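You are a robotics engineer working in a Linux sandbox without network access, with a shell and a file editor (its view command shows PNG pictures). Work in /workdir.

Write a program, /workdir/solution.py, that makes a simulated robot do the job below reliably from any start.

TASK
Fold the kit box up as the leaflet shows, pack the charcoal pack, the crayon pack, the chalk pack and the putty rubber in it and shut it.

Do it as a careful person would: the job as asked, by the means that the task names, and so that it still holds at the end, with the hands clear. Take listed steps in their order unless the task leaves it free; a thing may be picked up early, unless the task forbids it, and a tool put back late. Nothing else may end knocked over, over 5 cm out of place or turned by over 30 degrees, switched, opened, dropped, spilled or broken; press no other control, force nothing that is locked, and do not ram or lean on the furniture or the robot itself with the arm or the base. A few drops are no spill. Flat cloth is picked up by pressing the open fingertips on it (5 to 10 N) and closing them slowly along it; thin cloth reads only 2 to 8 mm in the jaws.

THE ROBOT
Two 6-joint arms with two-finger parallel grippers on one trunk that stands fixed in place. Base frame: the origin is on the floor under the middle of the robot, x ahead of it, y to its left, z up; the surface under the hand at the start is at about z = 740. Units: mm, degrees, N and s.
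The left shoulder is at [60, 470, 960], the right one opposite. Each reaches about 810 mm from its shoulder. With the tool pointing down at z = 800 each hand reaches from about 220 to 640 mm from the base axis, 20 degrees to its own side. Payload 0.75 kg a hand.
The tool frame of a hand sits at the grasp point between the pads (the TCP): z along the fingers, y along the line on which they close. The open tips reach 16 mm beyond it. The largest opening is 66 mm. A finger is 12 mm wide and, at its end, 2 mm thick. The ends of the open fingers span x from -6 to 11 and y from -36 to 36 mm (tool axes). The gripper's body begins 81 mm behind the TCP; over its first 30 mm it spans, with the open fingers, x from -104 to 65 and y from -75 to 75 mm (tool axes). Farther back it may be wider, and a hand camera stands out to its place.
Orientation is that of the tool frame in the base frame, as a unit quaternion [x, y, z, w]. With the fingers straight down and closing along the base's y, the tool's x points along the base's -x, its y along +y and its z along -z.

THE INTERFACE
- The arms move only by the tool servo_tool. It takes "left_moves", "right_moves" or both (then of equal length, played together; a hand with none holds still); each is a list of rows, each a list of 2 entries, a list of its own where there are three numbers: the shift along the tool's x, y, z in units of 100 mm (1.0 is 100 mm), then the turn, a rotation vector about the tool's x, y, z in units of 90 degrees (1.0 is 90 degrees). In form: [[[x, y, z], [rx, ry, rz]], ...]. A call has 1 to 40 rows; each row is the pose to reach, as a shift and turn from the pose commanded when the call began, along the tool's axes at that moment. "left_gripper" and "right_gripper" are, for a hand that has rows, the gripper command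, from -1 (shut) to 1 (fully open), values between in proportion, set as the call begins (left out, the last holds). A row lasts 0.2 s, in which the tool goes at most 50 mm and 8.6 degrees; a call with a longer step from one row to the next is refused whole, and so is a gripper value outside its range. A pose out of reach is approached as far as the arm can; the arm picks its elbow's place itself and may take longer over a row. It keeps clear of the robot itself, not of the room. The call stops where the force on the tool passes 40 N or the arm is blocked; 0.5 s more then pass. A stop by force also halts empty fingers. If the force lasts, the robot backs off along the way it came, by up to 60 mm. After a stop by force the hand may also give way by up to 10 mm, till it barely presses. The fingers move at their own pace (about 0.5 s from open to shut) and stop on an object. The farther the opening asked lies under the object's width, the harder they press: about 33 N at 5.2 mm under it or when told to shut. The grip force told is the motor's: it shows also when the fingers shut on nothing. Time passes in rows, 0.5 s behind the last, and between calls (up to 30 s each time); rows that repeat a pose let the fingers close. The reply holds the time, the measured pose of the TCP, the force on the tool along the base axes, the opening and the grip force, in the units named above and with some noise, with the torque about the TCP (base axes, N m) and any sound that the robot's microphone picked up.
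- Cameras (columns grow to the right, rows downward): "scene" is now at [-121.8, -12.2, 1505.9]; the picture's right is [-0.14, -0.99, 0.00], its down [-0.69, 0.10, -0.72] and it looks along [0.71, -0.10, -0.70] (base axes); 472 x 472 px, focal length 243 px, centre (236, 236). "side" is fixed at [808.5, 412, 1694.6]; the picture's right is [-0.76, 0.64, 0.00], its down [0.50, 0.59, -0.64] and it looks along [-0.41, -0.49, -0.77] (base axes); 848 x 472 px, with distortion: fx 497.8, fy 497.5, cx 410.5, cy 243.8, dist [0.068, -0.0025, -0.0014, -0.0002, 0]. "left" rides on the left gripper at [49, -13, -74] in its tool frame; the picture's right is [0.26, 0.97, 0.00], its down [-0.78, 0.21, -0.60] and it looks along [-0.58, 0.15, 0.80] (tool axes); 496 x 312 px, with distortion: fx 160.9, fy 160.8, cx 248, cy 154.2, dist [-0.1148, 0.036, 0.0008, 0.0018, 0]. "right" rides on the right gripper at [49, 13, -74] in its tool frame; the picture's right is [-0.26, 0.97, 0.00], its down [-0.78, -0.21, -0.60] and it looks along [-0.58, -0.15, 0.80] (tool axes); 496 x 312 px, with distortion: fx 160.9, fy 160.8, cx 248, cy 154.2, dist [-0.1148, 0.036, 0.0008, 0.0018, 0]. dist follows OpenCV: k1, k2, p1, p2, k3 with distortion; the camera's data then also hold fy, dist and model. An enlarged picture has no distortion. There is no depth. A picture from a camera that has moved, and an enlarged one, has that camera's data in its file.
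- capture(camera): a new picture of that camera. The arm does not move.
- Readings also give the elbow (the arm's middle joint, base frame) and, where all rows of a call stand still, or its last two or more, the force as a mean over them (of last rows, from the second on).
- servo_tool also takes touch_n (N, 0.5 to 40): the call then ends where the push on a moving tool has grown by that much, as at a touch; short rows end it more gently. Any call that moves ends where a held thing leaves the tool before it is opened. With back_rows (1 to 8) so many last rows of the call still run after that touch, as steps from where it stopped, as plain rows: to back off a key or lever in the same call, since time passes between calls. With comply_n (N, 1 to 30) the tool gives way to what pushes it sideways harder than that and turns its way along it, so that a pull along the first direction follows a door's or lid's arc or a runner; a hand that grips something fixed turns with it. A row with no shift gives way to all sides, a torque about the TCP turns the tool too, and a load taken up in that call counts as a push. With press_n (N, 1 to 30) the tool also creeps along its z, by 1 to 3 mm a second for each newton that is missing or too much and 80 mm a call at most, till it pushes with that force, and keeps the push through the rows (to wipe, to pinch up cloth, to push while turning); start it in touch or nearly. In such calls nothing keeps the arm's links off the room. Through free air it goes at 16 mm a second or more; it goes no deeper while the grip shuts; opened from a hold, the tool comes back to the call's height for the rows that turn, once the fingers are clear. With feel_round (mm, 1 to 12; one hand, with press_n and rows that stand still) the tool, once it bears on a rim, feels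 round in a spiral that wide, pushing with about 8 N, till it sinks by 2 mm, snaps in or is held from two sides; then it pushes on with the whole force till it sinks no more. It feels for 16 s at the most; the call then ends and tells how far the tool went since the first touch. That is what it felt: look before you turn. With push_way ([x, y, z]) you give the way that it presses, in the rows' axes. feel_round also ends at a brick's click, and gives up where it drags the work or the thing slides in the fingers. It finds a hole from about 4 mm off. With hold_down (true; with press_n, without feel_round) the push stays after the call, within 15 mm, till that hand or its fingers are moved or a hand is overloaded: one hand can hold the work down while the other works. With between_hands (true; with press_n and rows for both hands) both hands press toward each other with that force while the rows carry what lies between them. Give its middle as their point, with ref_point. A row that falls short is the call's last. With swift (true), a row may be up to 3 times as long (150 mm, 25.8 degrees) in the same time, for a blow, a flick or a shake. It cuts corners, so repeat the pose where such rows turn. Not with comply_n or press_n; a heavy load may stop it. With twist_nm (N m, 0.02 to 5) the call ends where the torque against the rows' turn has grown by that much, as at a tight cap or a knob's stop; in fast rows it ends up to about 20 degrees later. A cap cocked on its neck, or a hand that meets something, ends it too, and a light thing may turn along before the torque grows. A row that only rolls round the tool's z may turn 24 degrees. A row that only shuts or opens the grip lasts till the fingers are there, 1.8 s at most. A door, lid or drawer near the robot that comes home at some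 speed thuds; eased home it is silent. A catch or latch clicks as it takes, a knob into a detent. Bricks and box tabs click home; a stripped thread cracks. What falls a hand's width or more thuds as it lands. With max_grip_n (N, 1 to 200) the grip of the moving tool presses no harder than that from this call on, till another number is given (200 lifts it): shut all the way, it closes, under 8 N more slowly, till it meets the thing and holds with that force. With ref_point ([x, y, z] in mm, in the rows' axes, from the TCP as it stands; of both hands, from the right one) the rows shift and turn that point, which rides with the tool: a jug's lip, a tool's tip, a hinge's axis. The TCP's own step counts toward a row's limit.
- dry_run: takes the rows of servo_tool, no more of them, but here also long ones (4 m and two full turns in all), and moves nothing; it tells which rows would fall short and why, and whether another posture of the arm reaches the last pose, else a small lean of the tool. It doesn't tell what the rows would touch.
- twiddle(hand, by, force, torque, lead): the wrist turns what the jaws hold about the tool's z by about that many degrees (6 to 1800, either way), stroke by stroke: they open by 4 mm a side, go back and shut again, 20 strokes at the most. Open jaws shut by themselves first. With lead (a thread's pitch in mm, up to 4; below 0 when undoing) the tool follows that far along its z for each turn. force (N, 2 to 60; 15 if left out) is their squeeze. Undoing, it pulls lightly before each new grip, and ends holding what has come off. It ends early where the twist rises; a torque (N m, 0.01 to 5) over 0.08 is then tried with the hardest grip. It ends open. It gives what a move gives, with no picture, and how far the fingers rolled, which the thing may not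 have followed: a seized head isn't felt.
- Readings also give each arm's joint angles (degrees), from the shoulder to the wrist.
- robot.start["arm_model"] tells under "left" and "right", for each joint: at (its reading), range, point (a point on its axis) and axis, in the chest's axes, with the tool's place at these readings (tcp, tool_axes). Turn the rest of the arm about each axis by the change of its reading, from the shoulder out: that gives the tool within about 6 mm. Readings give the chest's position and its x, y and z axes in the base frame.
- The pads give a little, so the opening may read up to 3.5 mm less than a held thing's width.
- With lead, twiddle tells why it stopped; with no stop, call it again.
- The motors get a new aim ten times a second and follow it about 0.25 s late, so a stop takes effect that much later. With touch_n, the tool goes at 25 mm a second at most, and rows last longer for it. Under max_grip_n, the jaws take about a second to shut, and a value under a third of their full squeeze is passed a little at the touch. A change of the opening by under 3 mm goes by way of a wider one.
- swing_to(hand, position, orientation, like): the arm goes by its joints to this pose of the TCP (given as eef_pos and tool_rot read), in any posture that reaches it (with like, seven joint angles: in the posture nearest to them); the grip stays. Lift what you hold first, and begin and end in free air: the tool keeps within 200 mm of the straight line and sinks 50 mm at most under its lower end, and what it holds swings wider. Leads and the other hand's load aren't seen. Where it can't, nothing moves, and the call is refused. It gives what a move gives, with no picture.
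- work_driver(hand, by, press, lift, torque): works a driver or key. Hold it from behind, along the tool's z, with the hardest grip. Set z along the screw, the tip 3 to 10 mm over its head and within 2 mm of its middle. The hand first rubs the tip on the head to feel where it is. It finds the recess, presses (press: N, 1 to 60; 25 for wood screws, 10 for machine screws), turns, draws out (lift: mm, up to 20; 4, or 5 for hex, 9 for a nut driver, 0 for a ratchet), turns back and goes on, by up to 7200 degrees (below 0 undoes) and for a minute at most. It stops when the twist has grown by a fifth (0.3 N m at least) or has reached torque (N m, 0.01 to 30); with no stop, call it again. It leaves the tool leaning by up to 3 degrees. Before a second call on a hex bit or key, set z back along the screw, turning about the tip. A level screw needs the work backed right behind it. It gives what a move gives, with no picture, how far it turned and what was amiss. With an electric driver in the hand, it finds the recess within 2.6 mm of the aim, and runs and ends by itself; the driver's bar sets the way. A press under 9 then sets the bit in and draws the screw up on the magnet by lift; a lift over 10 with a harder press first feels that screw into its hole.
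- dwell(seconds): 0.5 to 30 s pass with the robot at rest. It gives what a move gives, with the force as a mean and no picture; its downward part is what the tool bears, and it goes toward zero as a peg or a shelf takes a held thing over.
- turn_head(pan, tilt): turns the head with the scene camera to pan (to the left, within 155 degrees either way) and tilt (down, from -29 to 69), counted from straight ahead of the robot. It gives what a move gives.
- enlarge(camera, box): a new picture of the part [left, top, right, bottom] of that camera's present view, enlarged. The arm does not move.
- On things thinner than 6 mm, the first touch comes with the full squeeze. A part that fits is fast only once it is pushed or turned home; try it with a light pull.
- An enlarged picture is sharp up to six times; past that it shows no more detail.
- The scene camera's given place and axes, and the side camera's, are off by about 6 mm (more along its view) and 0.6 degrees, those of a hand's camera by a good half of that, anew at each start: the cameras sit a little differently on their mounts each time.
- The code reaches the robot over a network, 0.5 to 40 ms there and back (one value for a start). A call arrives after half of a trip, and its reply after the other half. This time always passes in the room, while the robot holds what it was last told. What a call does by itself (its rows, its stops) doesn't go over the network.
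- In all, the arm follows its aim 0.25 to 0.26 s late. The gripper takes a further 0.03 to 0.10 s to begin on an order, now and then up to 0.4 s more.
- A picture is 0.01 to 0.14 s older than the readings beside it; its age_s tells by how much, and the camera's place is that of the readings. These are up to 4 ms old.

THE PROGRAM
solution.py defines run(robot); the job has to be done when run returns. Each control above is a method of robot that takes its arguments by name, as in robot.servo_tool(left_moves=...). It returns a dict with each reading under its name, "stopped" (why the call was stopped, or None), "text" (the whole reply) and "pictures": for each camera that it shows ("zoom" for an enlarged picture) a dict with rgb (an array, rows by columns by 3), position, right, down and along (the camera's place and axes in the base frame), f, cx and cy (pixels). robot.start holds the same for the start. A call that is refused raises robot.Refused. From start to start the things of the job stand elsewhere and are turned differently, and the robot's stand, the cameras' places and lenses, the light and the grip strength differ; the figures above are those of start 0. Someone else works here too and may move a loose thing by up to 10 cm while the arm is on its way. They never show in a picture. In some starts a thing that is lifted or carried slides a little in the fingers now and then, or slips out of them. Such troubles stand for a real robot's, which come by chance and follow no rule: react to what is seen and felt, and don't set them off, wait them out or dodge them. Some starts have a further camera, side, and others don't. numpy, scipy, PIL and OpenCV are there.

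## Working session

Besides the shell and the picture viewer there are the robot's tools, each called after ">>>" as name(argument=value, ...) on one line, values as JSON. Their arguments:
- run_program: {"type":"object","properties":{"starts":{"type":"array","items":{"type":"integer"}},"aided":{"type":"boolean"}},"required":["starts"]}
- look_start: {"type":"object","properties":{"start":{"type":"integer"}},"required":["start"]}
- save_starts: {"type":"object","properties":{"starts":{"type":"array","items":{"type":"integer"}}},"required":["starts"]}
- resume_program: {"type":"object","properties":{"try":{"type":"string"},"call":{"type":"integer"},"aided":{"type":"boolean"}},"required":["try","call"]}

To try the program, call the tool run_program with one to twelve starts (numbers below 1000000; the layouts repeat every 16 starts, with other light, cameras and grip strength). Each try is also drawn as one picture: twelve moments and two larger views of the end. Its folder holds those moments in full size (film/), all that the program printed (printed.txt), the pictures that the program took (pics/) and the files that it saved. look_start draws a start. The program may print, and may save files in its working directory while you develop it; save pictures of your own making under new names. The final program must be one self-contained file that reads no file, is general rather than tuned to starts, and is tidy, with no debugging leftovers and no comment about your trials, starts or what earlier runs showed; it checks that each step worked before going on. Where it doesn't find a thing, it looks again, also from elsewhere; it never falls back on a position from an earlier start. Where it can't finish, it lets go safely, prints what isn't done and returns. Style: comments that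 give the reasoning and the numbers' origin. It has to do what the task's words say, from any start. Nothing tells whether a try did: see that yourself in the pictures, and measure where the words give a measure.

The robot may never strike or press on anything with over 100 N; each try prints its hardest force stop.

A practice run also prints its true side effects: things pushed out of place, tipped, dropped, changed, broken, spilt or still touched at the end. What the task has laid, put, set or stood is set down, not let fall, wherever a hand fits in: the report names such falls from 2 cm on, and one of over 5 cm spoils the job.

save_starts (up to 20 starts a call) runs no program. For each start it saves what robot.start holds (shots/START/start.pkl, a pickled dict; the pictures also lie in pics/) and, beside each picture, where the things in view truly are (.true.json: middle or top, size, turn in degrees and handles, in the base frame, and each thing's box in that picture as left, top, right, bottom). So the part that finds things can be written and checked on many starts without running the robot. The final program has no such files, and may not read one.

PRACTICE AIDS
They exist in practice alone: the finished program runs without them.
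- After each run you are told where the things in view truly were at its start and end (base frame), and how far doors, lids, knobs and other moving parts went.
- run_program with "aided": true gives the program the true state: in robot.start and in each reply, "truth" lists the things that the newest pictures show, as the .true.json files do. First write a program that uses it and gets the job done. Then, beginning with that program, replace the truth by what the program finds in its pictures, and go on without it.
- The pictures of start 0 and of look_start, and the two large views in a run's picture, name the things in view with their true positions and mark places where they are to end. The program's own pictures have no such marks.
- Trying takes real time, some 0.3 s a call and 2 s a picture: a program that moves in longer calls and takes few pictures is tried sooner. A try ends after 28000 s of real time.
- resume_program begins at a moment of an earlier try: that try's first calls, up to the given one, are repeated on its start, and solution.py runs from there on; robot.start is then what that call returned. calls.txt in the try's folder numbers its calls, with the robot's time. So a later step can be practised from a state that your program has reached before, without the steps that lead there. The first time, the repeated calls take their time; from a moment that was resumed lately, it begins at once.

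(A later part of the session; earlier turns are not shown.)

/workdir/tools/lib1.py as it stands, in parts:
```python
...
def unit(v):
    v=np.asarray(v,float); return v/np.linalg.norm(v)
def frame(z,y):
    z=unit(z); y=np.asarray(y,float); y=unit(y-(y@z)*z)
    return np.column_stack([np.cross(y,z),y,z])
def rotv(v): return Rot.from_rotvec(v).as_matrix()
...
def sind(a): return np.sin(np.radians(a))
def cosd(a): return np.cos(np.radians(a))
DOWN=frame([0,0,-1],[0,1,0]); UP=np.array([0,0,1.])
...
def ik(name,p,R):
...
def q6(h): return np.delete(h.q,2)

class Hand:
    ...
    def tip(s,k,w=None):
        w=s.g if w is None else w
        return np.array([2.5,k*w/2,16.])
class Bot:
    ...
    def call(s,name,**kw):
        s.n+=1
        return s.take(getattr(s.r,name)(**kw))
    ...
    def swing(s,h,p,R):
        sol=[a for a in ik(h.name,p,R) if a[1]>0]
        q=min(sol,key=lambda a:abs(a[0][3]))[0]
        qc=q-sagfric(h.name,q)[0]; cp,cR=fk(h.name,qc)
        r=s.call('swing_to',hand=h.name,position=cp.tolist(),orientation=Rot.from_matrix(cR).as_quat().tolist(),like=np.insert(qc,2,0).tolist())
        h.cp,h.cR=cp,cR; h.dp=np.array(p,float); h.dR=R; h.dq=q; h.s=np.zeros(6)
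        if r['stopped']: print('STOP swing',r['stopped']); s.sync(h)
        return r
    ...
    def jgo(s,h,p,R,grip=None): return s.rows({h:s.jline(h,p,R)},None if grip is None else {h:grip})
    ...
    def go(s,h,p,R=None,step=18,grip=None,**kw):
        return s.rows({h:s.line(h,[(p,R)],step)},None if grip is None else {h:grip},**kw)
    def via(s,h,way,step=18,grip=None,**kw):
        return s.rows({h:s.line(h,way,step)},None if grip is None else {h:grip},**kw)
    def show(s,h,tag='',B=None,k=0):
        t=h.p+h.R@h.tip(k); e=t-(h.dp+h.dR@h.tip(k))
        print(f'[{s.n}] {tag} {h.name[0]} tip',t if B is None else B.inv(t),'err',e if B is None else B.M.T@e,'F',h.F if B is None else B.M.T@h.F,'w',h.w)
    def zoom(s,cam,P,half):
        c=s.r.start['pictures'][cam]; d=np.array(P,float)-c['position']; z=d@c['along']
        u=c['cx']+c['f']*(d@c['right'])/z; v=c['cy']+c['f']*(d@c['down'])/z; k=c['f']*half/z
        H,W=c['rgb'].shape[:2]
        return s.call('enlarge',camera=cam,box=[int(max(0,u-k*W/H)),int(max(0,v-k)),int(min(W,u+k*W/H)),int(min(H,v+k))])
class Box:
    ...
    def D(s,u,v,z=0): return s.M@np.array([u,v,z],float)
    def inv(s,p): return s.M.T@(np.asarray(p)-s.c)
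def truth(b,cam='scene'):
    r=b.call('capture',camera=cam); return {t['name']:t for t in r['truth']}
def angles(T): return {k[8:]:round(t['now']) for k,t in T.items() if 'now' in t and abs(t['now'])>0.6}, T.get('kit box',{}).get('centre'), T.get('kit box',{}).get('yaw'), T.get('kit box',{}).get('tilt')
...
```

View /workdir/pics/m.png

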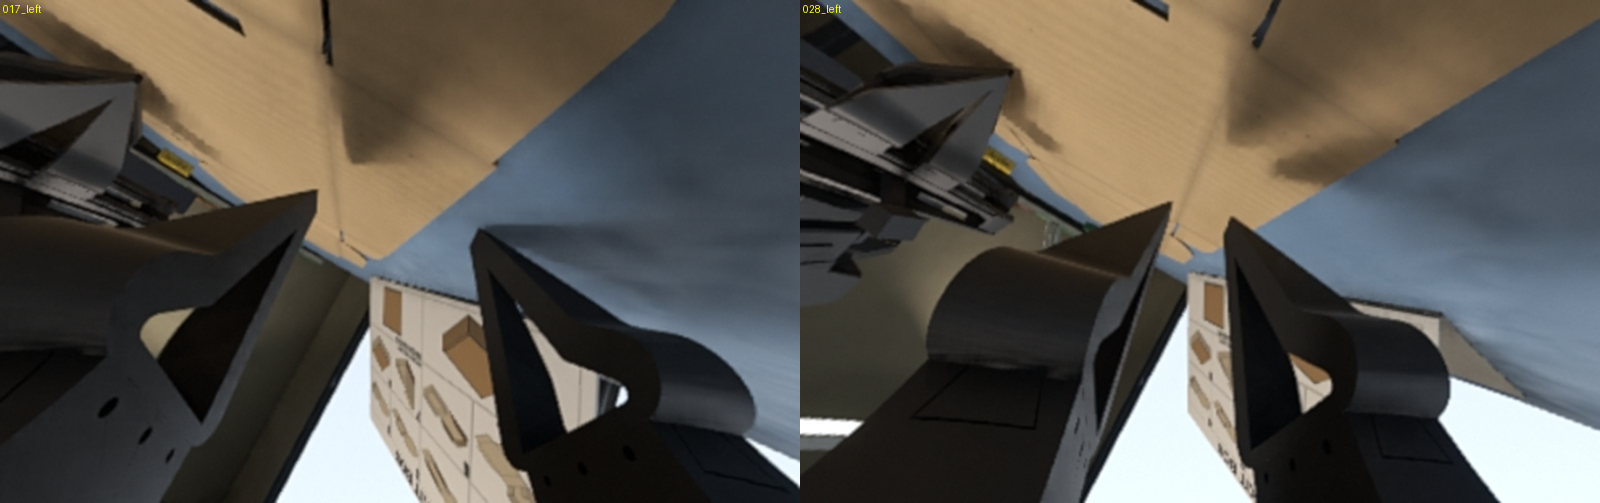

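```bash
cd /workdir; cat > tools/e5.py <<'EOF'
def ang(b,cam='scene'):
    T=truth(b,cam)
    return angles(T)[0],angles(T)[1:3],'kit box lid flap' in T
def run(robot):
    b=Bot(robot); L,R=b.L,b.R
    T={t['name']:t for t in robot.start['truth']}; B=Box(T['kit box']['centre'],T['kit box']['yaw']-.4)
    z=B.D(-0.3,0.6,-1); RL=frame(z,np.cross(z,UP))
    b.swing(R,[380,-400,900],DOWN)
    P=B.P(0,235,0)-RL@L.tip(0)
    b.swing(L,P+80*UP,RL); b.go(L,P+8*UP,grip=0); b.go(L,P-18*UP+B.D(4,-8,0),step=4); b.show(L,'',B)
    T=truth(b); B=Box(T['kit box']['centre'],T['kit box']['yaw']-.4); print(angles(T))
    RR=frame(B.D(0,-sind(30),-cosd(30)),B.D(0,-1,0)); k=-1
    at=lambda v,z,w=66: B.P(0,v,z)-RR@R.tip(k,w)
    b.jgo(R,at(408,30),RR,grip=66)
    b.go(R,at(405,8)); b.show(R,'',B,k)
    for i in range(12):
        z=R.p[2]; b.go(R,R.dp-1.5*UP)
        if i>1 and z-R.p[2]<0.4 and R.F[2]>6: break
    b.show(R,'low',B,k); z0=B.inv(R.p+R.R@R.tip(k))[2]
    p0=R.dp.copy(); Y=k*R.dR[:,1]
    for w in (56,46,36,24):
        b.go(R,p0+UP*Y[2]*(66-w)/2,grip=w); b.show(R,'in',B,k)
    def arc(a,r=37): return at(347.6+r*cosd(a),z0+r*sind(a),24)
    for a in (0,4,8,12,20,30):
        b.go(R,arc(a),step=2); b.show(R,str(a),B,k); print(ang(b,'right'))
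    for top in (60,90,120,150):
        b.via(R,[(arc(a,33 if a<95 else 38),None) for a in range(30,top+1,10)]); b.show(R,str(top),B,k); print(ang(b,'right'))
        b.via(R,[(arc(a,33),None) for a in range(top-10,9,-10)]); print('   released',ang(b,'right'))
    b.call('dwell',seconds=20); print(ang(b,'right'))
EOF
cat tools/lib1.py tools/e5.py > solution.py; python3 tools/mock.py 2 | tail -1
```

```text
mock ok, t= 45.99999999999999
```

>>> run_program(starts=[2], aided=true)

```text
start 2: the program ran to its end; ended at 68 s after 47 calls; force stops 0; side effects: kit box lid is still touched; kit box flap is still touched; picture: runs/013_start2/film.png
truly, at the start (base frame, mm): kit box middle [378.0, 162.0, 741.0], turned 173.0 degrees; charcoal pack middle [260.0, 472.0, 749.0], turned -53.0 degrees; kit box inside top [377.0, 161.0, 743.0], turned 173.0 degrees; crayon pack middle [495.0, 480.0, 748.0], turned 158.0 degrees; chalk pack middle [435.0, -280.0, 750.0], turned 89.0 degrees; putty rubber middle [557.0, -20.0, 749.0], turned 165.0 degrees; kit box back wall middle [361.0, 35.0, 741.0], turned to -0.0 degrees (shut 90.0, open 0.0); kit box lid middle [345.0, -87.0, 741.0], turned to 0.0 degrees (shut 90.0, open 0.0); kit box wall top middle [398.0, 319.0, 741.0], turned to -0.0 degrees (shut 90.0, open 0.0); kit box inner wall middle [402.0, 348.0, 741.0], turned to 0.0 degrees (shut 90.0, open 0.0); kit box right back ear middle [239.0, 52.0, 741.0], turned to 0.0 degrees (shut 90.0, open 0.0); kit box right lid wing middle [232.0, -76.0, 741.0], turned to 0.0 degrees (shut 90.0, open 0.0); kit box front wall middle [394.0, 290.0, 741.0], turned to -0.0 degrees (shut 90.0, open 0.0); kit box left back ear middle [483.0, 20.0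, 741.0], turned to 0.0 degrees (shut 90.0, open 0.0); kit box left lid wing middle [456.0, -105.0, 741.0], turned to 0.0 degrees (shut 90.0, open 0.0); kit box right front ear middle [272.0, 305.0, 741.0], turned to -0.0 degrees (shut 90.0, open 0.0)
truly, at the end (base frame, mm): kit box middle [378.0, 161.0, 741.0], turned 173.0 degrees; charcoal pack middle [260.0, 472.0, 749.0], turned -53.0 degrees; kit box inside top [378.0, 159.0, 743.0], turned 173.0 degrees; crayon pack middle [495.0, 480.0, 748.0], turned 158.0 degrees; chalk pack middle [435.0, -280.0, 750.0], turned 89.0 degrees; putty rubber middle [557.0, -20.0, 749.0], turned 165.0 degrees; kit box lid flap middle [331.0, -206.0, 741.0], turned to -0.0 degrees (shut 90.0, open 0.0); kit box lid middle [346.0, -88.0, 741.0], turned to 0.0 degrees (shut 90.0, open 0.0); kit box back wall middle [362.0, 34.0, 741.0], turned to -0.0 degrees (shut 90.0, open 0.0); kit box right lid wing middle [234.0, -77.0, 742.0], turned to 0.1 degrees (shut 90.0, open 0.0); kit box left lid wing middle [458.0, -106.0, 742.0], turned to 0.1 degrees (shut 90.0, open 0.0); kit box right back ear middle [240.0, 50.0, 741.0], turned to 0.0 degrees (shut 90.0, open 0.0); kit box left back ear middle [484.0, 19.0, 741.0], turned to 0.0 degrees (shut 90.0, open 0.0); kit box right side middle [256.0, 177.0, 741.0], turned to 0.0 degrees (shut 90.0, open 0.0); kit box left side middle [501.0, 145.0, 741.0], turned to -0.0 degrees (shut 90.0, open 0.0); kit box front wall middle [395.0, 288.0, 741.0], turned to -0.0 degrees (shut 90.0, open 0.0)
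truly, parts that move: kit box back wall turns from 90 (shut) to 0 (open) degrees: -0 at the start, -0 to -0 on the way, -0 at the end; kit box lid turns from 90 (shut) to 0 (open) degrees: 0 at the start, 0 to 0 on the way, 0 at the end; kit box wall top turns from 90 (shut) to 0 (open) degrees: -0 at the start, -0 to -0 on the way, -0 at the end; kit box inner wall turns from 90 (shut) to 0 (open) degrees: 0 at the start, 0 to 0 on the way, 0 at the end; kit box right back ear turns from 90 (shut) to 0 (open) degrees: 0 at the start, 0 to 0 on the way, 0 at the end; kit box right lid wing turns from 90 (shut) to 0 (open) degrees: 0 at the start, 0 to 0.1 on the way, 0.1 at the end; kit box front wall turns from 90 (shut) to 0 (open) degrees: -0 at the start, -0 to -0 on the way, -0 at the end; kit box left back ear turns from 90 (shut) to 0 (open) degrees: 0 at the start, 0 to 0 on the way, 0 at the end
[4]  l tip [ -0.4 235.3   0.3] err [-4.4  8.3 18.3] F [ 0.2  0.2 15.5] w 0.1
({}, [378.0, 161.0, 741.0], 173.0, 0)
[7]  r tip [ -0.2 405.3   7.9] err [-0.2  0.3 -0.1] F [3.6 4.9 4.1] w 66.0
[13] low r tip [ -1.2 403.4   1.7] err [-1.2 -1.6  2.7] F [ 4.7  7.2 11.6] w 66.0
[14] in r tip [ -2.2 397.8   1.8] err [-2.2 -2.9  2.8] F [ 5.8  7.3 14.7] w 55.8
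[15] in r tip [ -3.  394.1   1.8] err [-3.  -2.2  2.8] F [ 5.8  6.7 13.6] w 46.2
[16] in r tip [ -2.2 390.4   2. ] err [-2.2 -1.6  3. ] F [ 7.6  9.  16.7] w 36.0
[17] in r tip [ -3.3 386.    2.2] err [-3.3 -0.9  3.2] F [ 3.2  8.5 12.8] w 23.7
[18] 0 r tip [ -2.8 386.1   2. ] err [-2.8  1.5  0.4] F [ 0.7  3.5 -2.8] w 24.5
({}, ([378.0, 161.0, 741.0], 173.0), True)
[20] 4 r tip [ -2.7 386.3   2.6] err [-2.7  1.7 -1.6] F [-0.4  1.3 -5.3] w 24.4
({}, ([378.0, 161.0, 741.0], 173.0), True)
[22] 8 r tip [ -2.2 384.3   6.3] err [-2.2  0.1 -0.5] F [-1.2 -0.4 -6.1] w 23.5
({}, ([378.0, 161.0, 741.0], 173.0), True)
[24] 12 r tip [ -0.9 382.8   9.2] err [-0.9 -1.  -0.1] F [-0.4 -0.2 -6.6] w 23.5
({}, ([378.0, 161.0, 741.0], 173.0), True)
[26] 20 r tip [ -0.5 382.4  13.1] err [-0.5  0.1 -1.2] F [ 0.2  1.3 -6.4] w 23.5
({}, ([378.0, 161.0, 741.0], 173.0), True)
[28] 30 r tip [ -0.5 379.8  19.6] err [-0.5  0.1 -0.5] F [-0.3  0.5 -5.2] w 23.5
({}, ([378.0, 161.0, 741.0], 173.0), True)
[30] 60 r tip [ -0.5 364.8  29.9] err [-0.5  0.7 -0.3] F [ 0.9  0.9 -5.6] w 23.5
({}, ([378.0, 161.0, 741.0], 173.0), True)
   released ({}, ([378.0, 161.0, 741.0], 173.0), True)
[34] 90 r tip [ -0.4 348.3  34.8] err [-0.4  0.7  0.2] F [4.4 4.7 2.7] w 23.5
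({}, ([378.0, 161.0, 741.0], 173.0), True)
   released ({}, ([378.0, 161.0, 741.0], 173.0), True)
[38] 120 r tip [ -0.5 328.2  35.1] err [-0.5 -0.4  0.6] F [4.5 5.3 2.8] w 23.5
({}, ([378.0, 161.0, 741.0], 173.0), True)
   released ({}, ([378.0, 161.0, 742.0], 173.0), True)
[42] 150 r tip [ -0.3 315.3  20.2] err [-0.3  0.6 -0.5] F [3.9 5.5 3.6] w 23.5
({}, ([378.0, 161.0, 741.0], 173.0), True)
   released ({}, ([378.0, 161.0, 741.0], 173.0), True)
({}, ([378.0, 161.0, 741.0], 173.0), True)
```

```bash
cd /workdir; cat > tools/e6.py <<'EOF'
def run(robot):
    b=Bot(robot); L,R=b.L,b.R; rng=np.random.default_rng(2); log=[]
    T={t['name']:t for t in robot.start['truth']}; B=Box(T['kit box']['centre'],T['kit box']['yaw'])
    b.swing(L,[330,450,930],DOWN); b.swing(R,[330,-450,930],DOWN)
    b.call('turn_head',pan=0,tilt=55); r=b.zoom('scene',B.P(0,90),330)
    r=b.call('capture',camera='scene')
    for h,sg in ((L,1),(R,-1)):
        for k in range(16):
            while True:
                p=B.P(rng.uniform(-130,80),rng.uniform(-200,380),rng.uniform(75,130))
                z=unit([rng.uniform(-.5,.9),-sg*rng.uniform(-.3,1.1),-1]); a=rng.uniform(-2.2,2.2)
                Rr=frame(z,[np.sin(a),np.cos(a),0]); s=ik(h.name,p,Rr)
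                if not(s and s[0][1]>15 and s[0][0][4]>20 and abs(s[0][0][3])<95 and p[0]>310 and p[0]<490): continue
                if (p-200*z)[0]<300: continue
                c=p+Rr@[49,0,-74]; d=Rr@[-.58,0,.8]; hit=B.inv(c+d*(740-c[2])/min(d[2],-.01))
                if d[2]<-.6 and abs(hit[0])<170 and -200<hit[1]<380: break
            b.go(h,h.dp+[0,0,max(0,880-h.dp[2])]) if ik(h.name,h.dp+[0,0,max(0,880-h.dp[2])],h.dR) else None
            b.jgo(h,p,Rr,grip=66); r=b.call('capture',camera=h.name)
            log.append(dict(h=h.name,q=q6(h),p=h.p,R=h.R,s=h.s.copy(),pic=r['pictures'][h.name]))
        b.jgo(h,[330,450*sg,930],DOWN)
    pickle.dump(log,open('views.pkl','wb'))
EOF
cat tools/lib1.py tools/e6.py > solution.py; python3 tools/mock.py 4 | tail -3;  python3 tools/mock.py 13 | tail -3
```

```text
mock ok, t= 174.6
mock ok, t= 167.1
```

>>> run_program(starts=[4,13], aided=true)

```text
start 4: the program ran to its end; ended at 179 s after 103 calls; force stops 0; side effects: none; picture: runs/014_start4/film.png
truly, at the start (base frame, mm): kit box middle [412.0, 35.0, 741.0], turned -165.0 degrees; charcoal pack middle [512.0, 430.0, 749.0], turned -65.0 degrees; kit box inside top [413.0, 33.0, 743.0], turned -165.0 degrees; crayon pack middle [650.0, 365.0, 748.0], turned 138.0 degrees; chalk pack middle [631.0, -557.0, 750.0], turned 45.0 degrees; putty rubber middle [500.0, -499.0, 749.0], turned 42.0 degrees; kit box front wall middle [378.0, 158.0, 741.0], turned to -0.0 degrees (shut 90.0, open 0.0); kit box wall top middle [370.0, 187.0, 741.0], turned to -0.0 degrees (shut 90.0, open 0.0); kit box right lid wing middle [371.0, -241.0, 741.0], turned to 0.0 degrees (shut 90.0, open 0.0); kit box right back ear middle [328.0,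 -121.0, 741.0], turned to 0.0 degrees (shut 90.0, open 0.0); kit box inner wall middle [362.0, 215.0, 741.0], turned to 0.0 degrees (shut 90.0, open 0.0); kit box lid middle [479.0, -207.0, 741.0], turned to 0.0 degrees (shut 90.0, open 0.0); kit box left front ear middle [497.0, 190.0, 741.0], turned to -0.0 degrees (shut 90.0, open 0.0); kit box back wall middle [447.0, -89.0, 741.0], turned to -0.0 degrees (shut 90.0, open 0.0); kit box right front ear middle [260.0, 125.0, 741.0], turned to -0.0 degrees (shut 90.0, open 0.0); kit box left side middle [531.0, 68.0, 741.0], turned to 0.0 degrees (shut 90.0, open 0.0)
truly, at the end (base frame, mm): kit box middle [412.0, 35.0, 741.0], turned -165.0 degrees; charcoal pack middle [512.0, 430.0, 749.0], turned -65.0 degrees; kit box inside top [413.0, 33.0, 743.0], turned -165.0 degrees; crayon pack middle [650.0, 365.0, 748.0], turned 138.0 degrees; chalk pack middle [631.0, -557.0, 750.0], turned 45.0 degrees; putty rubber middle [500.0, -499.0, 749.0], turned 42.0 degrees; kit box right lid wing middle [371.0, -241.0, 741.0], turned to 0.0 degrees (shut 90.0, open 0.0); kit box lid flap middle [511.0, -322.0, 741.0], turned to 0.0 degrees (shut 90.0, open 0.0); kit box inner wall middle [362.0, 215.0, 741.0], turned to 0.0 degrees (shut 90.0, open 0.0); kit box wall top middle [370.0, 187.0, 741.0], turned to -0.0 degrees (shut 90.0, open 0.0); kit box lid middle [479.0, -207.0, 741.0], turned to 0.0 degrees (shut 90.0, open 0.0); kit box front wall middle [378.0, 158.0, 741.0], turned to -0.0 degrees (shut 90.0, open 0.0); kit box left front ear middle [497.0, 190.0, 741.0], turned to -0.0 degrees (shut 90.0, open 0.0); kit box right back ear middle [328.0, -121.0, 741.0], turned to 0.0 degrees (shut 90.0, open 0.0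); kit box right front ear middle [260.0, 125.0, 741.0], turned to -0.0 degrees (shut 90.0, open 0.0); kit box left lid wing middle [589.0, -181.0, 741.0], turned to 0.0 degrees (shut 90.0, open 0.0)
truly, parts that move: kit box front wall turns from 90 (shut) to 0 (open) degrees: -0 at the start, -0 to -0 on the way, -0 at the end; kit box wall top turns from 90 (shut) to 0 (open) degrees: -0 at the start, -0 to -0 on the way, -0 at the end; kit box right lid wing turns from 90 (shut) to 0 (open) degrees: 0 at the start, 0 to 0 on the way, 0 at the end; kit box right back ear turns from 90 (shut) to 0 (open) degrees: 0 at the start, 0 to 0 on the way, 0 at the end; kit box inner wall turns from 90 (shut) to 0 (open) degrees: 0 at the start, 0 to 0 on the way, 0 at the end; kit box lid turns from 90 (shut) to 0 (open) degrees: 0 at the start, 0 to 0 on the way, 0 at the end; kit box left front ear turns from 90 (shut) to 0 (open) degrees: -0 at the start, -0 to -0 on the way, -0 at the end; kit box back wall turns from 90 (shut) to 0 (open) degrees: -0 at the start, -0 to -0 on the way, -0 at the end

start 13: the program ran to its end; ended at 171 s after 104 calls; force stops 0; side effects: none; picture: runs/014_start13/film.png
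truly, at the start (base frame, mm): kit box middle [373.0, -8.0, 741.0], turned -167.0 degrees; charcoal pack middle [252.0, 289.0, 749.0], turned 139.0 degrees; kit box inside top [374.0, -10.0, 743.0], turned -167.0 degrees; crayon pack middle [540.0, 289.0, 748.0], turned -119.0 degrees; chalk pack middle [427.0, -540.0, 750.0], turned 140.0 degrees; putty rubber middle [222.0, -330.0, 749.0], turned -21.0 degrees; kit box front wall middle [344.0, 117.0, 741.0], turned to -0.0 degrees (shut 90.0, open 0.0); kit box wall top middle [337.0, 146.0, 741.0], turned to -0.0 degrees (shut 90.0, open 0.0); kit box inner wall middle [330.0, 175.0, 741.0], turned to 0.0 degrees (shut 90.0, open 0.0); kit box right front ear middle [224.0, 88.0, 741.0], turned to -0.0 degrees (shut 90.0, open 0.0); kit box left front ear middle [464.0, 144.0, 741.0], turned to -0.0 degrees (shut 90.0, open 0.0); kit box lid middle [431.0, -252.0, 741.0], turned to 0.0 degrees (shut 90.0, open 0.0); kit box right side middle [254.0, -36.0, 741.0], turned to 0.0 degrees (shut 90.0, open 0.0); kit box right lid wing middle [322.0, -282.0, 741.0], turned to 0.0 degrees (shut 90.0, open 0.0); kit box lid flap middle [459.0, -368.0, 741.0], turned to 0.0 degrees (shut 90.0, open 0.0); kit box left side middle [493.0, 20.0, 741.0], turned to 0.0 degrees (shut 90.0, open 0.0)
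truly, at the end (base frame, mm): kit box middle [373.0, -8.0, 741.0], turned -167.0 degrees; charcoal pack middle [252.0, 289.0, 749.0], turned 139.0 degrees; kit box inside top [374.0, -10.0, 743.0], turned -167.0 degrees; crayon pack middle [540.0, 289.0, 748.0], turned -119.0 degrees; chalk pack middle [427.0, -540.0, 750.0], turned 140.0 degrees; putty rubber middle [222.0, -330.0, 749.0], turned -21.0 degrees; kit box lid flap middle [459.0, -368.0, 741.0], turned to 0.0 degrees (shut 90.0, open 0.0); kit box right lid wing middle [322.0, -282.0, 741.0], turned to 0.0 degrees (shut 90.0, open 0.0); kit box lid middle [431.0, -252.0, 741.0], turned to 0.0 degrees (shut 90.0, open 0.0); kit box inner wall middle [330.0, 175.0, 741.0], turned to 0.0 degrees (shut 90.0, open 0.0); kit box right back ear middle [283.0, -160.0, 741.0], turned to 0.0 degrees (shut 90.0, open 0.0); kit box wall top middle [337.0, 146.0, 741.0], turned to -0.0 degrees (shut 90.0, open 0.0); kit box left lid wing middle [542.0, -230.0, 741.0], turned to 0.0 degrees (shut 90.0, open 0.0); kit box back wall middle [403.0, -133.0, 741.0], turned to -0.0 degrees (shut 90.0, open 0.0); kit box front wall middle [344.0, 117.0, 741.0], turned to -0.0 degrees (shut 90.0, open 0.0); kit box left front ear middle [464.0, 144.0, 741.0], turned to -0.0 degrees (shut 90.0, open 0.0)
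truly, parts that move: kit box front wall turns from 90 (shut) to 0 (open) degrees: -0 at the start, -0 to -0 on the way, -0 at the end; kit box wall top turns from 90 (shut) to 0 (open) degrees: -0 at the start, -0 to -0 on the way, -0 at the end; kit box inner wall turns from 90 (shut) to 0 (open) degrees: 0 at the start, 0 to 0 on the way, 0 at the end; kit box right front ear turns from 90 (shut) to 0 (open) degrees: -0 at the start, -0 to -0 on the way, -0 at the end; kit box left front ear turns from 90 (shut) to 0 (open) degrees: -0 at the start, -0 to -0 on the way, -0 at the end; kit box lid turns from 90 (shut) to 0 (open) degrees: 0 at the start, 0 to 0 on the way, 0 at the end; kit box right side turns from 90 (shut) to 0 (open) degrees: 0 at the start, 0 to 0 on the way, 0 at the end; kit box right lid wing turns from 90 (shut) to 0 (open) degrees: 0 at the start, 0 to 0 on the way, 0 at the end
```

```bash
cd /workdir; cat > tools/vis.py <<'EOF'
# ---- the blank: name -> (parent, point on the crease, direction in which the panel runs, outline)
def _mirror(P): return [(-u,v) for u,v in P[::-1]]
def _sym(P): return P+_mirror(P)
def _flipv(P): return [(u,-v) for u,v in P[::-1]]
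_SIDE=[(96.5,-98.5),(149.6,-98.5),(149.6,98.5),(96.5,98.5)]
_EAR=[(100.2,98.2),(147.9,98.2),(147.9,138.2),(137.9,157.9),(100.2,157.9)]
_WING=[(91.9,160),(102,162.1),(110.3,168.2),(119.4,178.1),(127.7,191.3),(137,208.7),(137,323.5),(91.9,340.5)]
PANELS={
 'base':(None,None,None,_sym([(96.5,-101.5),(96.5,101.5)])),
 'side+':('base',(96.5,0),(1,0),_SIDE),'side-':('base',(-96.5,0),(-1,0),_mirror(_SIDE)),
 'fear+':('side+',(0,-98.2),(0,-1),_flipv(_EAR)),'fear-':('side-',(0,-98.2),(0,-1),_mirror(_flipv(_EAR))),
 'bear+':('side+',(0,98.2),(0,1),_EAR),'bear-':('side-',(0,98.2),(0,1),_mirror(_EAR)),
 'front':('base',(0,-101.5),(0,-1),_sym([(97.9,-154.6),(97.9,-101.5)])),
 'top':('front',(0,-154.6),(0,-1),_sym([(93.7,-161.4),(93.7,-154.6)])),
 'inner':('top',(0,-161.4),(0,-1),_sym([(34.6,-213),(36.8,-216),(68.4,-216),(70.3,-213),(90.5,-213),(93.7,-161.4)])),
 'back':('base',(0,101.5),(0,1),_sym([(96.5,101.5),(96.5,154.6)])),
 'lid':('back',(0,154.6),(0,1),_sym([(91.9,154.6),(91.9,347.6)])),
 'wing+':('lid',(91.9,0),(1,0),_WING),'wing-':('lid',(-91.9,0),(-1,0),_mirror(_WING)),
 'flap':('lid',(0,347.6),(0,1),_sym([(86.5,347.6),(75.5,392.6)])),
}
HALF=1.5
def panel_frames(ang):
    """name -> (R, t): flat coordinates (mid-plane at z = 0) to box coordinates (table at z = 0)"""
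    F={'base':(np.eye(3),np.array([0,0,HALF]))}
    for n,(par,pt,d,_) in PANELS.items():
        if par is None: continue
        a=np.radians(ang.get(n,0.)); c,s=np.cos(a),np.sin(a); dx,dy=d
        H=np.array([[1+(c-1)*dx*dx,0,-s*dx],[0,1+(c-1)*dy*dy,-s*dy],[s*dx,s*dy,c]])
        o=np.array([pt[0],pt[1],0.]); R,t=F[par]; F[n]=(R@H,t+R@(o-H@o))
    return F
def _samples(step=5.):
    pan,pts,out=[],[],[]
    for i,(n,(_,_,_,P)) in enumerate(PANELS.items()):
        P=np.array(P,float)
        for a,c in zip(P,np.roll(P,-1,0)):
            l=np.linalg.norm(c-a); k=int(l/step)
            if l<6: continue
            e=(c-a)/l
            for j in range(k): pan.append(i); pts.append([*(a+(c-a)*(j+.5)/k),0]); out.append([e[1],-e[0],0])
    return np.array(pan),np.array(pts),np.array(out)
S_PAN,S_PT,S_OUT=_samples()
NAMES=list(PANELS)
def model_points(ang,idx=slice(None)):
    F=panel_frames(ang); R=np.array([F[n][0] for n in NAMES])[S_PAN[idx]]; t=np.array([F[n][1] for n in NAMES])[S_PAN[idx]]
    return np.einsum('nij,nj->ni',R,S_PT[idx])+t,np.einsum('nij,nj->ni',R,S_OUT[idx]),R[:,:,2]

class View:
    """an undistorted picture with its pinhole camera"""
    def __init__(s,pic):
        rgb=pic['rgb']; s.f=pic['f']; s.c=np.array([pic['cx'],pic['cy']])-.5; s.valid=None
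        if 'dist' in pic:
            H,W=rgb.shape[:2]; K=np.array([[pic['f'],0,s.c[0]],[0,pic['fy'],s.c[1]],[0,0,1]]); m=(60,30) if pic['dist'][0]<0 else (0,0)
            s.c=s.c+m; K2=np.array([[s.f,0,s.c[0]],[0,s.f,s.c[1]],[0,0,1]])
            mx,my=cv2.initUndistortRectifyMap(K,np.array(pic['dist'],float),None,K2,(W+2*m[0],H+2*m[1]),cv2.CV_32FC1)
            rgb=cv2.remap(rgb,mx,my,cv2.INTER_LINEAR)
        s.rgb=rgb; s.p=np.array(pic['position'],float)
        U,_,V=np.linalg.svd(np.column_stack([pic['right'],pic['down'],pic['along']])); s.R=U@V
        g=cv2.GaussianBlur(rgb.astype(np.float32),(0,0),.6)
        s.chroma=(g[...,0]-g[...,2])/(g[...,0]+g[...,2]+16); s.size=np.array(rgb.shape[1::-1])
    def px(s,C): return s.c+s.f*C[...,:2]/np.maximum(C[...,2:],1e-3)
def clip_near(C,near=12.):
    out=[]
    for a,c in zip(C,np.roll(C,-1,0)):
        if a[2]>=near: out.append(a)
        if (a[2]>=near)!=(c[2]>=near): out.append(a+(c-a)*(near-a[2])/(c[2]-a[2]))
    return np.array(out)
def render(view,R,t,ang):
    """mask of the blank; R, t take box coordinates to the camera's"""
    m=np.zeros(view.rgb.shape[:2],np.uint8); F=panel_frames(ang)
    for n,(_,_,_,P) in PANELS.items():
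        for z in (-HALF,0,HALF):
            C=clip_near((np.c_[P,np.full(len(P),z)]@F[n][0].T+F[n][1])@R.T+t)
            if len(C)>2: cv2.fillPoly(m,[np.round(view.px(C)*8).astype(np.int32)],1,shift=3)
    return m
def sample(img,uv):
    sh=uv.shape[:-1]; uv=uv.reshape(sh[0],-1,2).astype(np.float32)
    return cv2.remap(img,uv[...,0],uv[...,1],cv2.INTER_LINEAR,borderValue=0).reshape(sh+img.shape[2:])
def match_outline(view,R,t,ang,reach,card=.10,table=-.06):
    """for the model's outline points: (index, side of the card, image normal, matched pixel), and how many were looked for"""
    P,O,N=model_points(ang); C=P@R.T+t; O=O@R.T; N=N@R.T
    uv=view.px(C); e=view.px(C+np.cross(N,O))-uv; n=np.c_[e[:,1],-e[:,0]]/np.maximum(np.linalg.norm(e,axis=1),1e-6)[:,None]
    n*=np.sign(np.sum(n*(view.px(C+O)-uv),1)+1e-9)[:,None]
    side=np.sign(np.sum(n*(view.px(C+N)-uv),1)+1e-9); uv=view.px(C+HALF*side[:,None]*N)
    m=render(view,R,t,ang).astype(np.float32); gap=np.clip(5*view.f/np.maximum(C[:,2],20),3,8)[:,None]
    ok=(C[:,2]>20)&np.all((uv>3)&(uv<view.size-4),1)&(sample(m,uv+2.2*n)<.5)&(sample(m,uv+gap*n)<.5)
    idx=np.nonzero(ok)[0]
    if not len(idx): return idx,side[idx],n[idx],uv[idx],idx
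    o=np.arange(-reach-4,reach+4.01,.5); prof=sample(view.chroma,uv[idx,None]+o[None,:,None]*n[idx,None])
    cs=np.c_[np.zeros(len(idx)),np.cumsum(prof,1)]; k=np.arange(8,len(o)-8)
    inn=(cs[:,k-2]-cs[:,k-8])/6; out=(cs[:,k+9]-cs[:,k+3])/6
    step=(cs[:,k]-cs[:,k-3]-cs[:,k+4]+cs[:,k+1])/3
    sc=np.where((inn>card)&(out<table),step,0)*(1-.4*(o[k]/(reach+1))**2)
    j=sc.argmax(1); r=np.arange(len(idx)); good=(sc[r,j]>.04)&(j>0)&(j<len(k)-1)
    j=np.clip(j,1,len(k)-2); a,c,d=step[r,j-1],step[r,j],step[r,j+1]
    off=o[k[j]]+.5*np.clip(.5*(a-d)/np.minimum(a-2*c+d,-1e-6),-1,1)
    i=idx[good]
    return i,side[i],n[i],(uv[idx]+off[:,None]*n[idx])[good],idx
def fit(views,unpack,x0,sigma,reaches=(24,16,10,6,4,3)):
    """Gauss-Newton on the outline.  unpack(x) -> ([(R, t) for each view], angles); sigma: prior spread round x0."""
    x=np.array(x0,float); sigma=np.array(sigma,float)
    for reach in reaches:
        poses,ang=unpack(x); M=[match_outline(v,R,t,ang,reach) for v,(R,t) in zip(views,poses)]
        def res(x):
            poses,ang=unpack(x); P,_,N=model_points(ang); out=[]
            for v,(R,t),(i,side,n,uv,_) in zip(views,poses,M):
                out.append(np.sum(n*(v.px((P[i]+HALF*side[:,None]*N[i])@R.T+t)-uv),1))
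            return np.concatenate(out)
        for it in range(3):
            r=res(x); J=np.column_stack([(res(x+1e-3*s*e)-r)/1e-3 for s,e in zip(sigma,np.eye(len(x)))])
            sc=max(.7,reach/3/(1+it)); w=1/(1+(r/sc)**2)**2/(3*sc)**2
            A=J.T@(w[:,None]*J)+np.eye(len(x)); x=x-sigma*np.linalg.solve(A,J.T@(w*r)+(x-x0)/sigma)
    r=res(x)
    return x,dict(n=int(np.sum(np.abs(r)<1.5)),of=sum(len(m[4]) for m in M),rms=float(np.sqrt(np.mean(np.minimum(r*r,4)))) if len(r) else 9.,sd=sigma*np.sqrt(np.diag(np.linalg.inv(A))),M=M)
def draw(view,R,t,ang,M=None,k=2):
    im=cv2.resize(view.rgb,None,fx=k,fy=k,interpolation=cv2.INTER_CUBIC); F=panel_frames(ang)
    for n,(_,_,_,P) in PANELS.items():
        C=clip_near((np.c_[P,np.full(len(P),HALF)]@F[n][0].T+F[n][1])@R.T+t)
        if len(C)>2: cv2.polylines(im,[np.round(((view.px(C)+.5)*k-.5)*8).astype(np.int32)],True,(0,255,0),1,cv2.LINE_AA,shift=3)
    if M is not None:
        for p in M[3]: cv2.circle(im,tuple(np.round((p+.5)*k-.5).astype(int)),1,(255,0,0),-1)
    return im
EOF
cat > tools/fitviews.py <<'EOF'
exec(open('tools/lib1.py').read()); exec(open('tools/vis.py').read())
from PIL import Image
ims=[]; out={}
for run,c,yaw in (('014_start4',(412,35),-164.5),('014_start13',(373,-8),-166.6)):
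    log=pickle.load(open(f'runs/{run}/views.pkl','rb')); B=Box(c,yaw)
    for d in log:
        v=View(d['pic']); tip=d['p']+d['R']@[2.5,0,16]
        def unpack(x):
            E=rotv(np.radians(x[3:])); Rc=E@v.R; pc=tip+x[:3]+E@(v.p-tip)
            return [(Rc.T@B.M,Rc.T@(B.c-pc))],{}
        t=time.time(); x,info=fit([v],unpack,np.zeros(6),[8,8,8,4,4,4]); d['x']=x; d['sd']=info['sd']; d['n']=info['n']; d['of']=info['of']
        print(d['h'][0],x,info['n'],info['of'],round(info['rms'],2),info['sd'],'q',d['q'].round(0))
        d['Rc']=v.R; d['pc']=v.p; del d['pic']
        ims.append(draw(v,*unpack(x)[0][0],{},info['M'][0],1))
    out[run]=log
pickle.dump(out,open('/tmp/views.pkl','wb'))
Image.fromarray(np.vstack([np.hstack(ims[i*3:i*3+3]) for i in (0,6,12)])).save('pics/o.png')
EOF
python3 tools/fitviews.py | awk 'NR%2==0'
```

```text
l [ 0.4  3.2  1.6 -1.9  5.   3.3] 147 228 0.28 [1.4 1.2 0.6 0.2 0.4 0.2] q [52. 50. 64. 43. 29. 99.]
l [-2.8 -0.6  2.7 -0.5  0.8  1. ] 33 175 1.11 [4.9 7.1 5.4 1.8 2.4 2. ] q [ 46.  22. 110.  48.  31. 110.]
l [ 1.8  7.6 -1.3 -0.9  3.   5.6] 171 293 0.45 [1.1 1.8 1.5 0.2 0.5 0.3] q [57. 31. 90. -1. 50. 19.]
l [-5.1 -0.2  3.5 -2.5  1.8  4. ] 69 143 0.27 [4.9 3.5 3.6 1.6 2.4 0.8] q [ 22.  22. 107.  42.  46.  67.]
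l [-2.   3.1 -1.9 -1.9  3.4  5.1] 96 193 0.4 [3.5 6.5 3.7 0.6 1.3 0.9] q [ 59.  43.  74. -18.  36. 118.]
l [-5.6  1.7 -1.5 -1.4  2.3  5.4] 74 146 0.31 [6.2 6.6 4.1 1.1 1.2 1.4] q [ 58.  38.  73. -23.  70. 152.]
l [ 1.8  1.3 -0.7 -1.2  2.3  4.4] 149 280 0.18 [1.7 3.  2.9 0.4 0.5 0.2] q [ 42.  52.  47.  -5.  85. -69.]
l [-0.2  0.7  1.   1.1 -0.6  0.7] 25 130 0.9 [8.  7.5 7.1 2.4 2.8 3.3] q [ 59.  34.  85.  -8.  67. 151.]
r [-1.   3.9  8.1  3.9  0.6 -0.3] 206 327 0.43 [1.  0.4 0.9 0.1 0.3 0.2] q [ 17.  30.  93.  11.  70. -81.]
r [ 3.9  3.7  4.5  2.3 -1.2  1.1] 89 171 0.35 [4.5 3.8 3.3 1.5 1.4 1.1] q [ 28.  33.  87.  25.  68. 109.]
r [ 2.9 -3.4  0.4 -1.9 -2.4 -3.1] 31 178 1.0 [5.7 4.1 5.2 1.7 2.7 1. ] q [  7.  29. 108.  56.  61.  36.]
r [-1.4 -1.1  5.6  3.1  1.1  1.7] 82 155 0.62 [2.9 4.8 3.3 1.1 1.2 0.8] q [ 51.  55.  43.   8.  69. -10.]
r [4.5 2.9 4.7 2.8 2.2 0.8] 112 192 0.13 [3.5 2.1 2.9 0.8 0.6 0.6] q [42. 44. 59. -1. 68. 59.]
r [ 4.9 -4.4  8.   1.4 -0.5 -0.6] 105 158 0.7 [2.5 2.1 0.6 0.7 0.8 0.4] q [ 30.  23. 107.  10.  28.  88.]
r [ 3.4 -1.1  1.8  1.1 -3.2 -2.3] 64 251 0.59 [4.7 6.4 3.6 0.9 1.4 0.3] q [ 23.  16. 127.  82.  28.  65.]
r [ 4.6 -4.5  5.3  1.1  0.5 -0.8] 102 178 0.33 [4.1 3.1 2.  0.9 1.  0.8] q [ 42.  30.  90. -10.  31.  97.]
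l [-1.6 -0.1 -0.3  2.1  1.5  0.1] 59 234 0.54 [3.4 7.3 3.9 0.5 1.5 0.4] q [ 57.  42.  75. 142. -56. 134.]
l [ 0.7 -5.6  6.6 -1.4 -1.9  0.1] 162 207 0.18 [0.6 1.3 0.8 0.2 0.2 0.2] q [33. 51. 60. 41. 64. 95.]
l [-0.3 -1.6  4.7  0.  -2.1  0.8] 192 249 0.26 [1.4 0.9 0.5 0.2 0.4 0.1] q [ 44.  24. 109.  68.  32.  41.]
l [-2.9 -1.9  5.5 -1.6 -1.8  0.5] 159 220 0.23 [1.9 1.1 0.9 0.2 0.4 0.3] q [46. 51. 61. 46. 56. 35.]
l [-0.2 -6.7  7.6 -1.2 -0.9 -1. ] 159 208 0.22 [1.1 0.9 0.9 0.2 0.4 0.1] q [ 51.  48.  59.   1.  38. 153.]
l [-8.3 -1.5  1.4 -1.5  0.2 -1. ] 80 175 0.29 [2.6 1.3 3.5 0.4 2.  0.7] q [ 47.  27.  99. -14.  44.  23.]
l [-4.5 -8.9  4.7 -1.8 -0.8 -1. ] 158 201 0.21 [1.5 1.1 0.4 0.2 0.4 0.1] q [ 53.  45.  62.   9.  59. 108.]
l [-4.  -9.5 -1.7 -1.2  0.7 -1. ] 85 110 0.33 [3.2 1.9 2.2 0.6 0.8 0.8] q [ 53.  40.  77. -18.  58. 132.]
r [ -6.6   3.9 -10.3  -2.7  -0.1   2.7] 102 162 0.29 [1.9 0.5 0.6 0.3 0.6 0.2] q [22. 36. 94. 49. 53. 34.]
r [ 4.   1.4 -2.4 -2.4 -2.3  1. ] 140 188 0.23 [2.6 2.1 1.9 0.3 0.6 0.2] q [ 50.  47.  62. -15.  64. 125.]
r [-3.8  9.1 -6.  -1.1  0.9  3.4] 157 226 0.46 [1.5 1.  1.2 0.3 0.5 0.2] q [ 18.   8. 140.  89.  30.  53.]
r [-1.1 -1.  -4.7 -1.3 -1.4 -0.7] 81 200 0.85 [5.7 2.9 4.9 0.8 1.5 1.2] q [26. 49. 64. 42. 76. 82.]
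r [ 2.2  1.   1.  -1.9 -0.8  1.9] 56 113 0.24 [5.  4.7 6.1 1.9 2.2 1.2] q [ 25.  18. 108. -13.  53.  31.]
r [-1.5  3.3 -4.4 -0.9  1.7  2.1] 58 176 0.67 [3.7 1.3 3.1 0.9 1.  0.7] q [ 21.  26. 114.  56.  49.  26.]
r [-3.5 -0.7 -9.2 -2.  -0.6  3.1] 76 127 0.24 [3.8 4.7 2.3 0.8 1.1 1.1] q [50. 42. 80. 42. 39. 50.]
r [ 1.6  3.5 -3.3 -2.5 -2.4  1.4] 175 237 0.25 [1.2 0.6 0.4 0.1 0.3 0.1] q [ 51.  34.  83. -17.  61. -48.]
```

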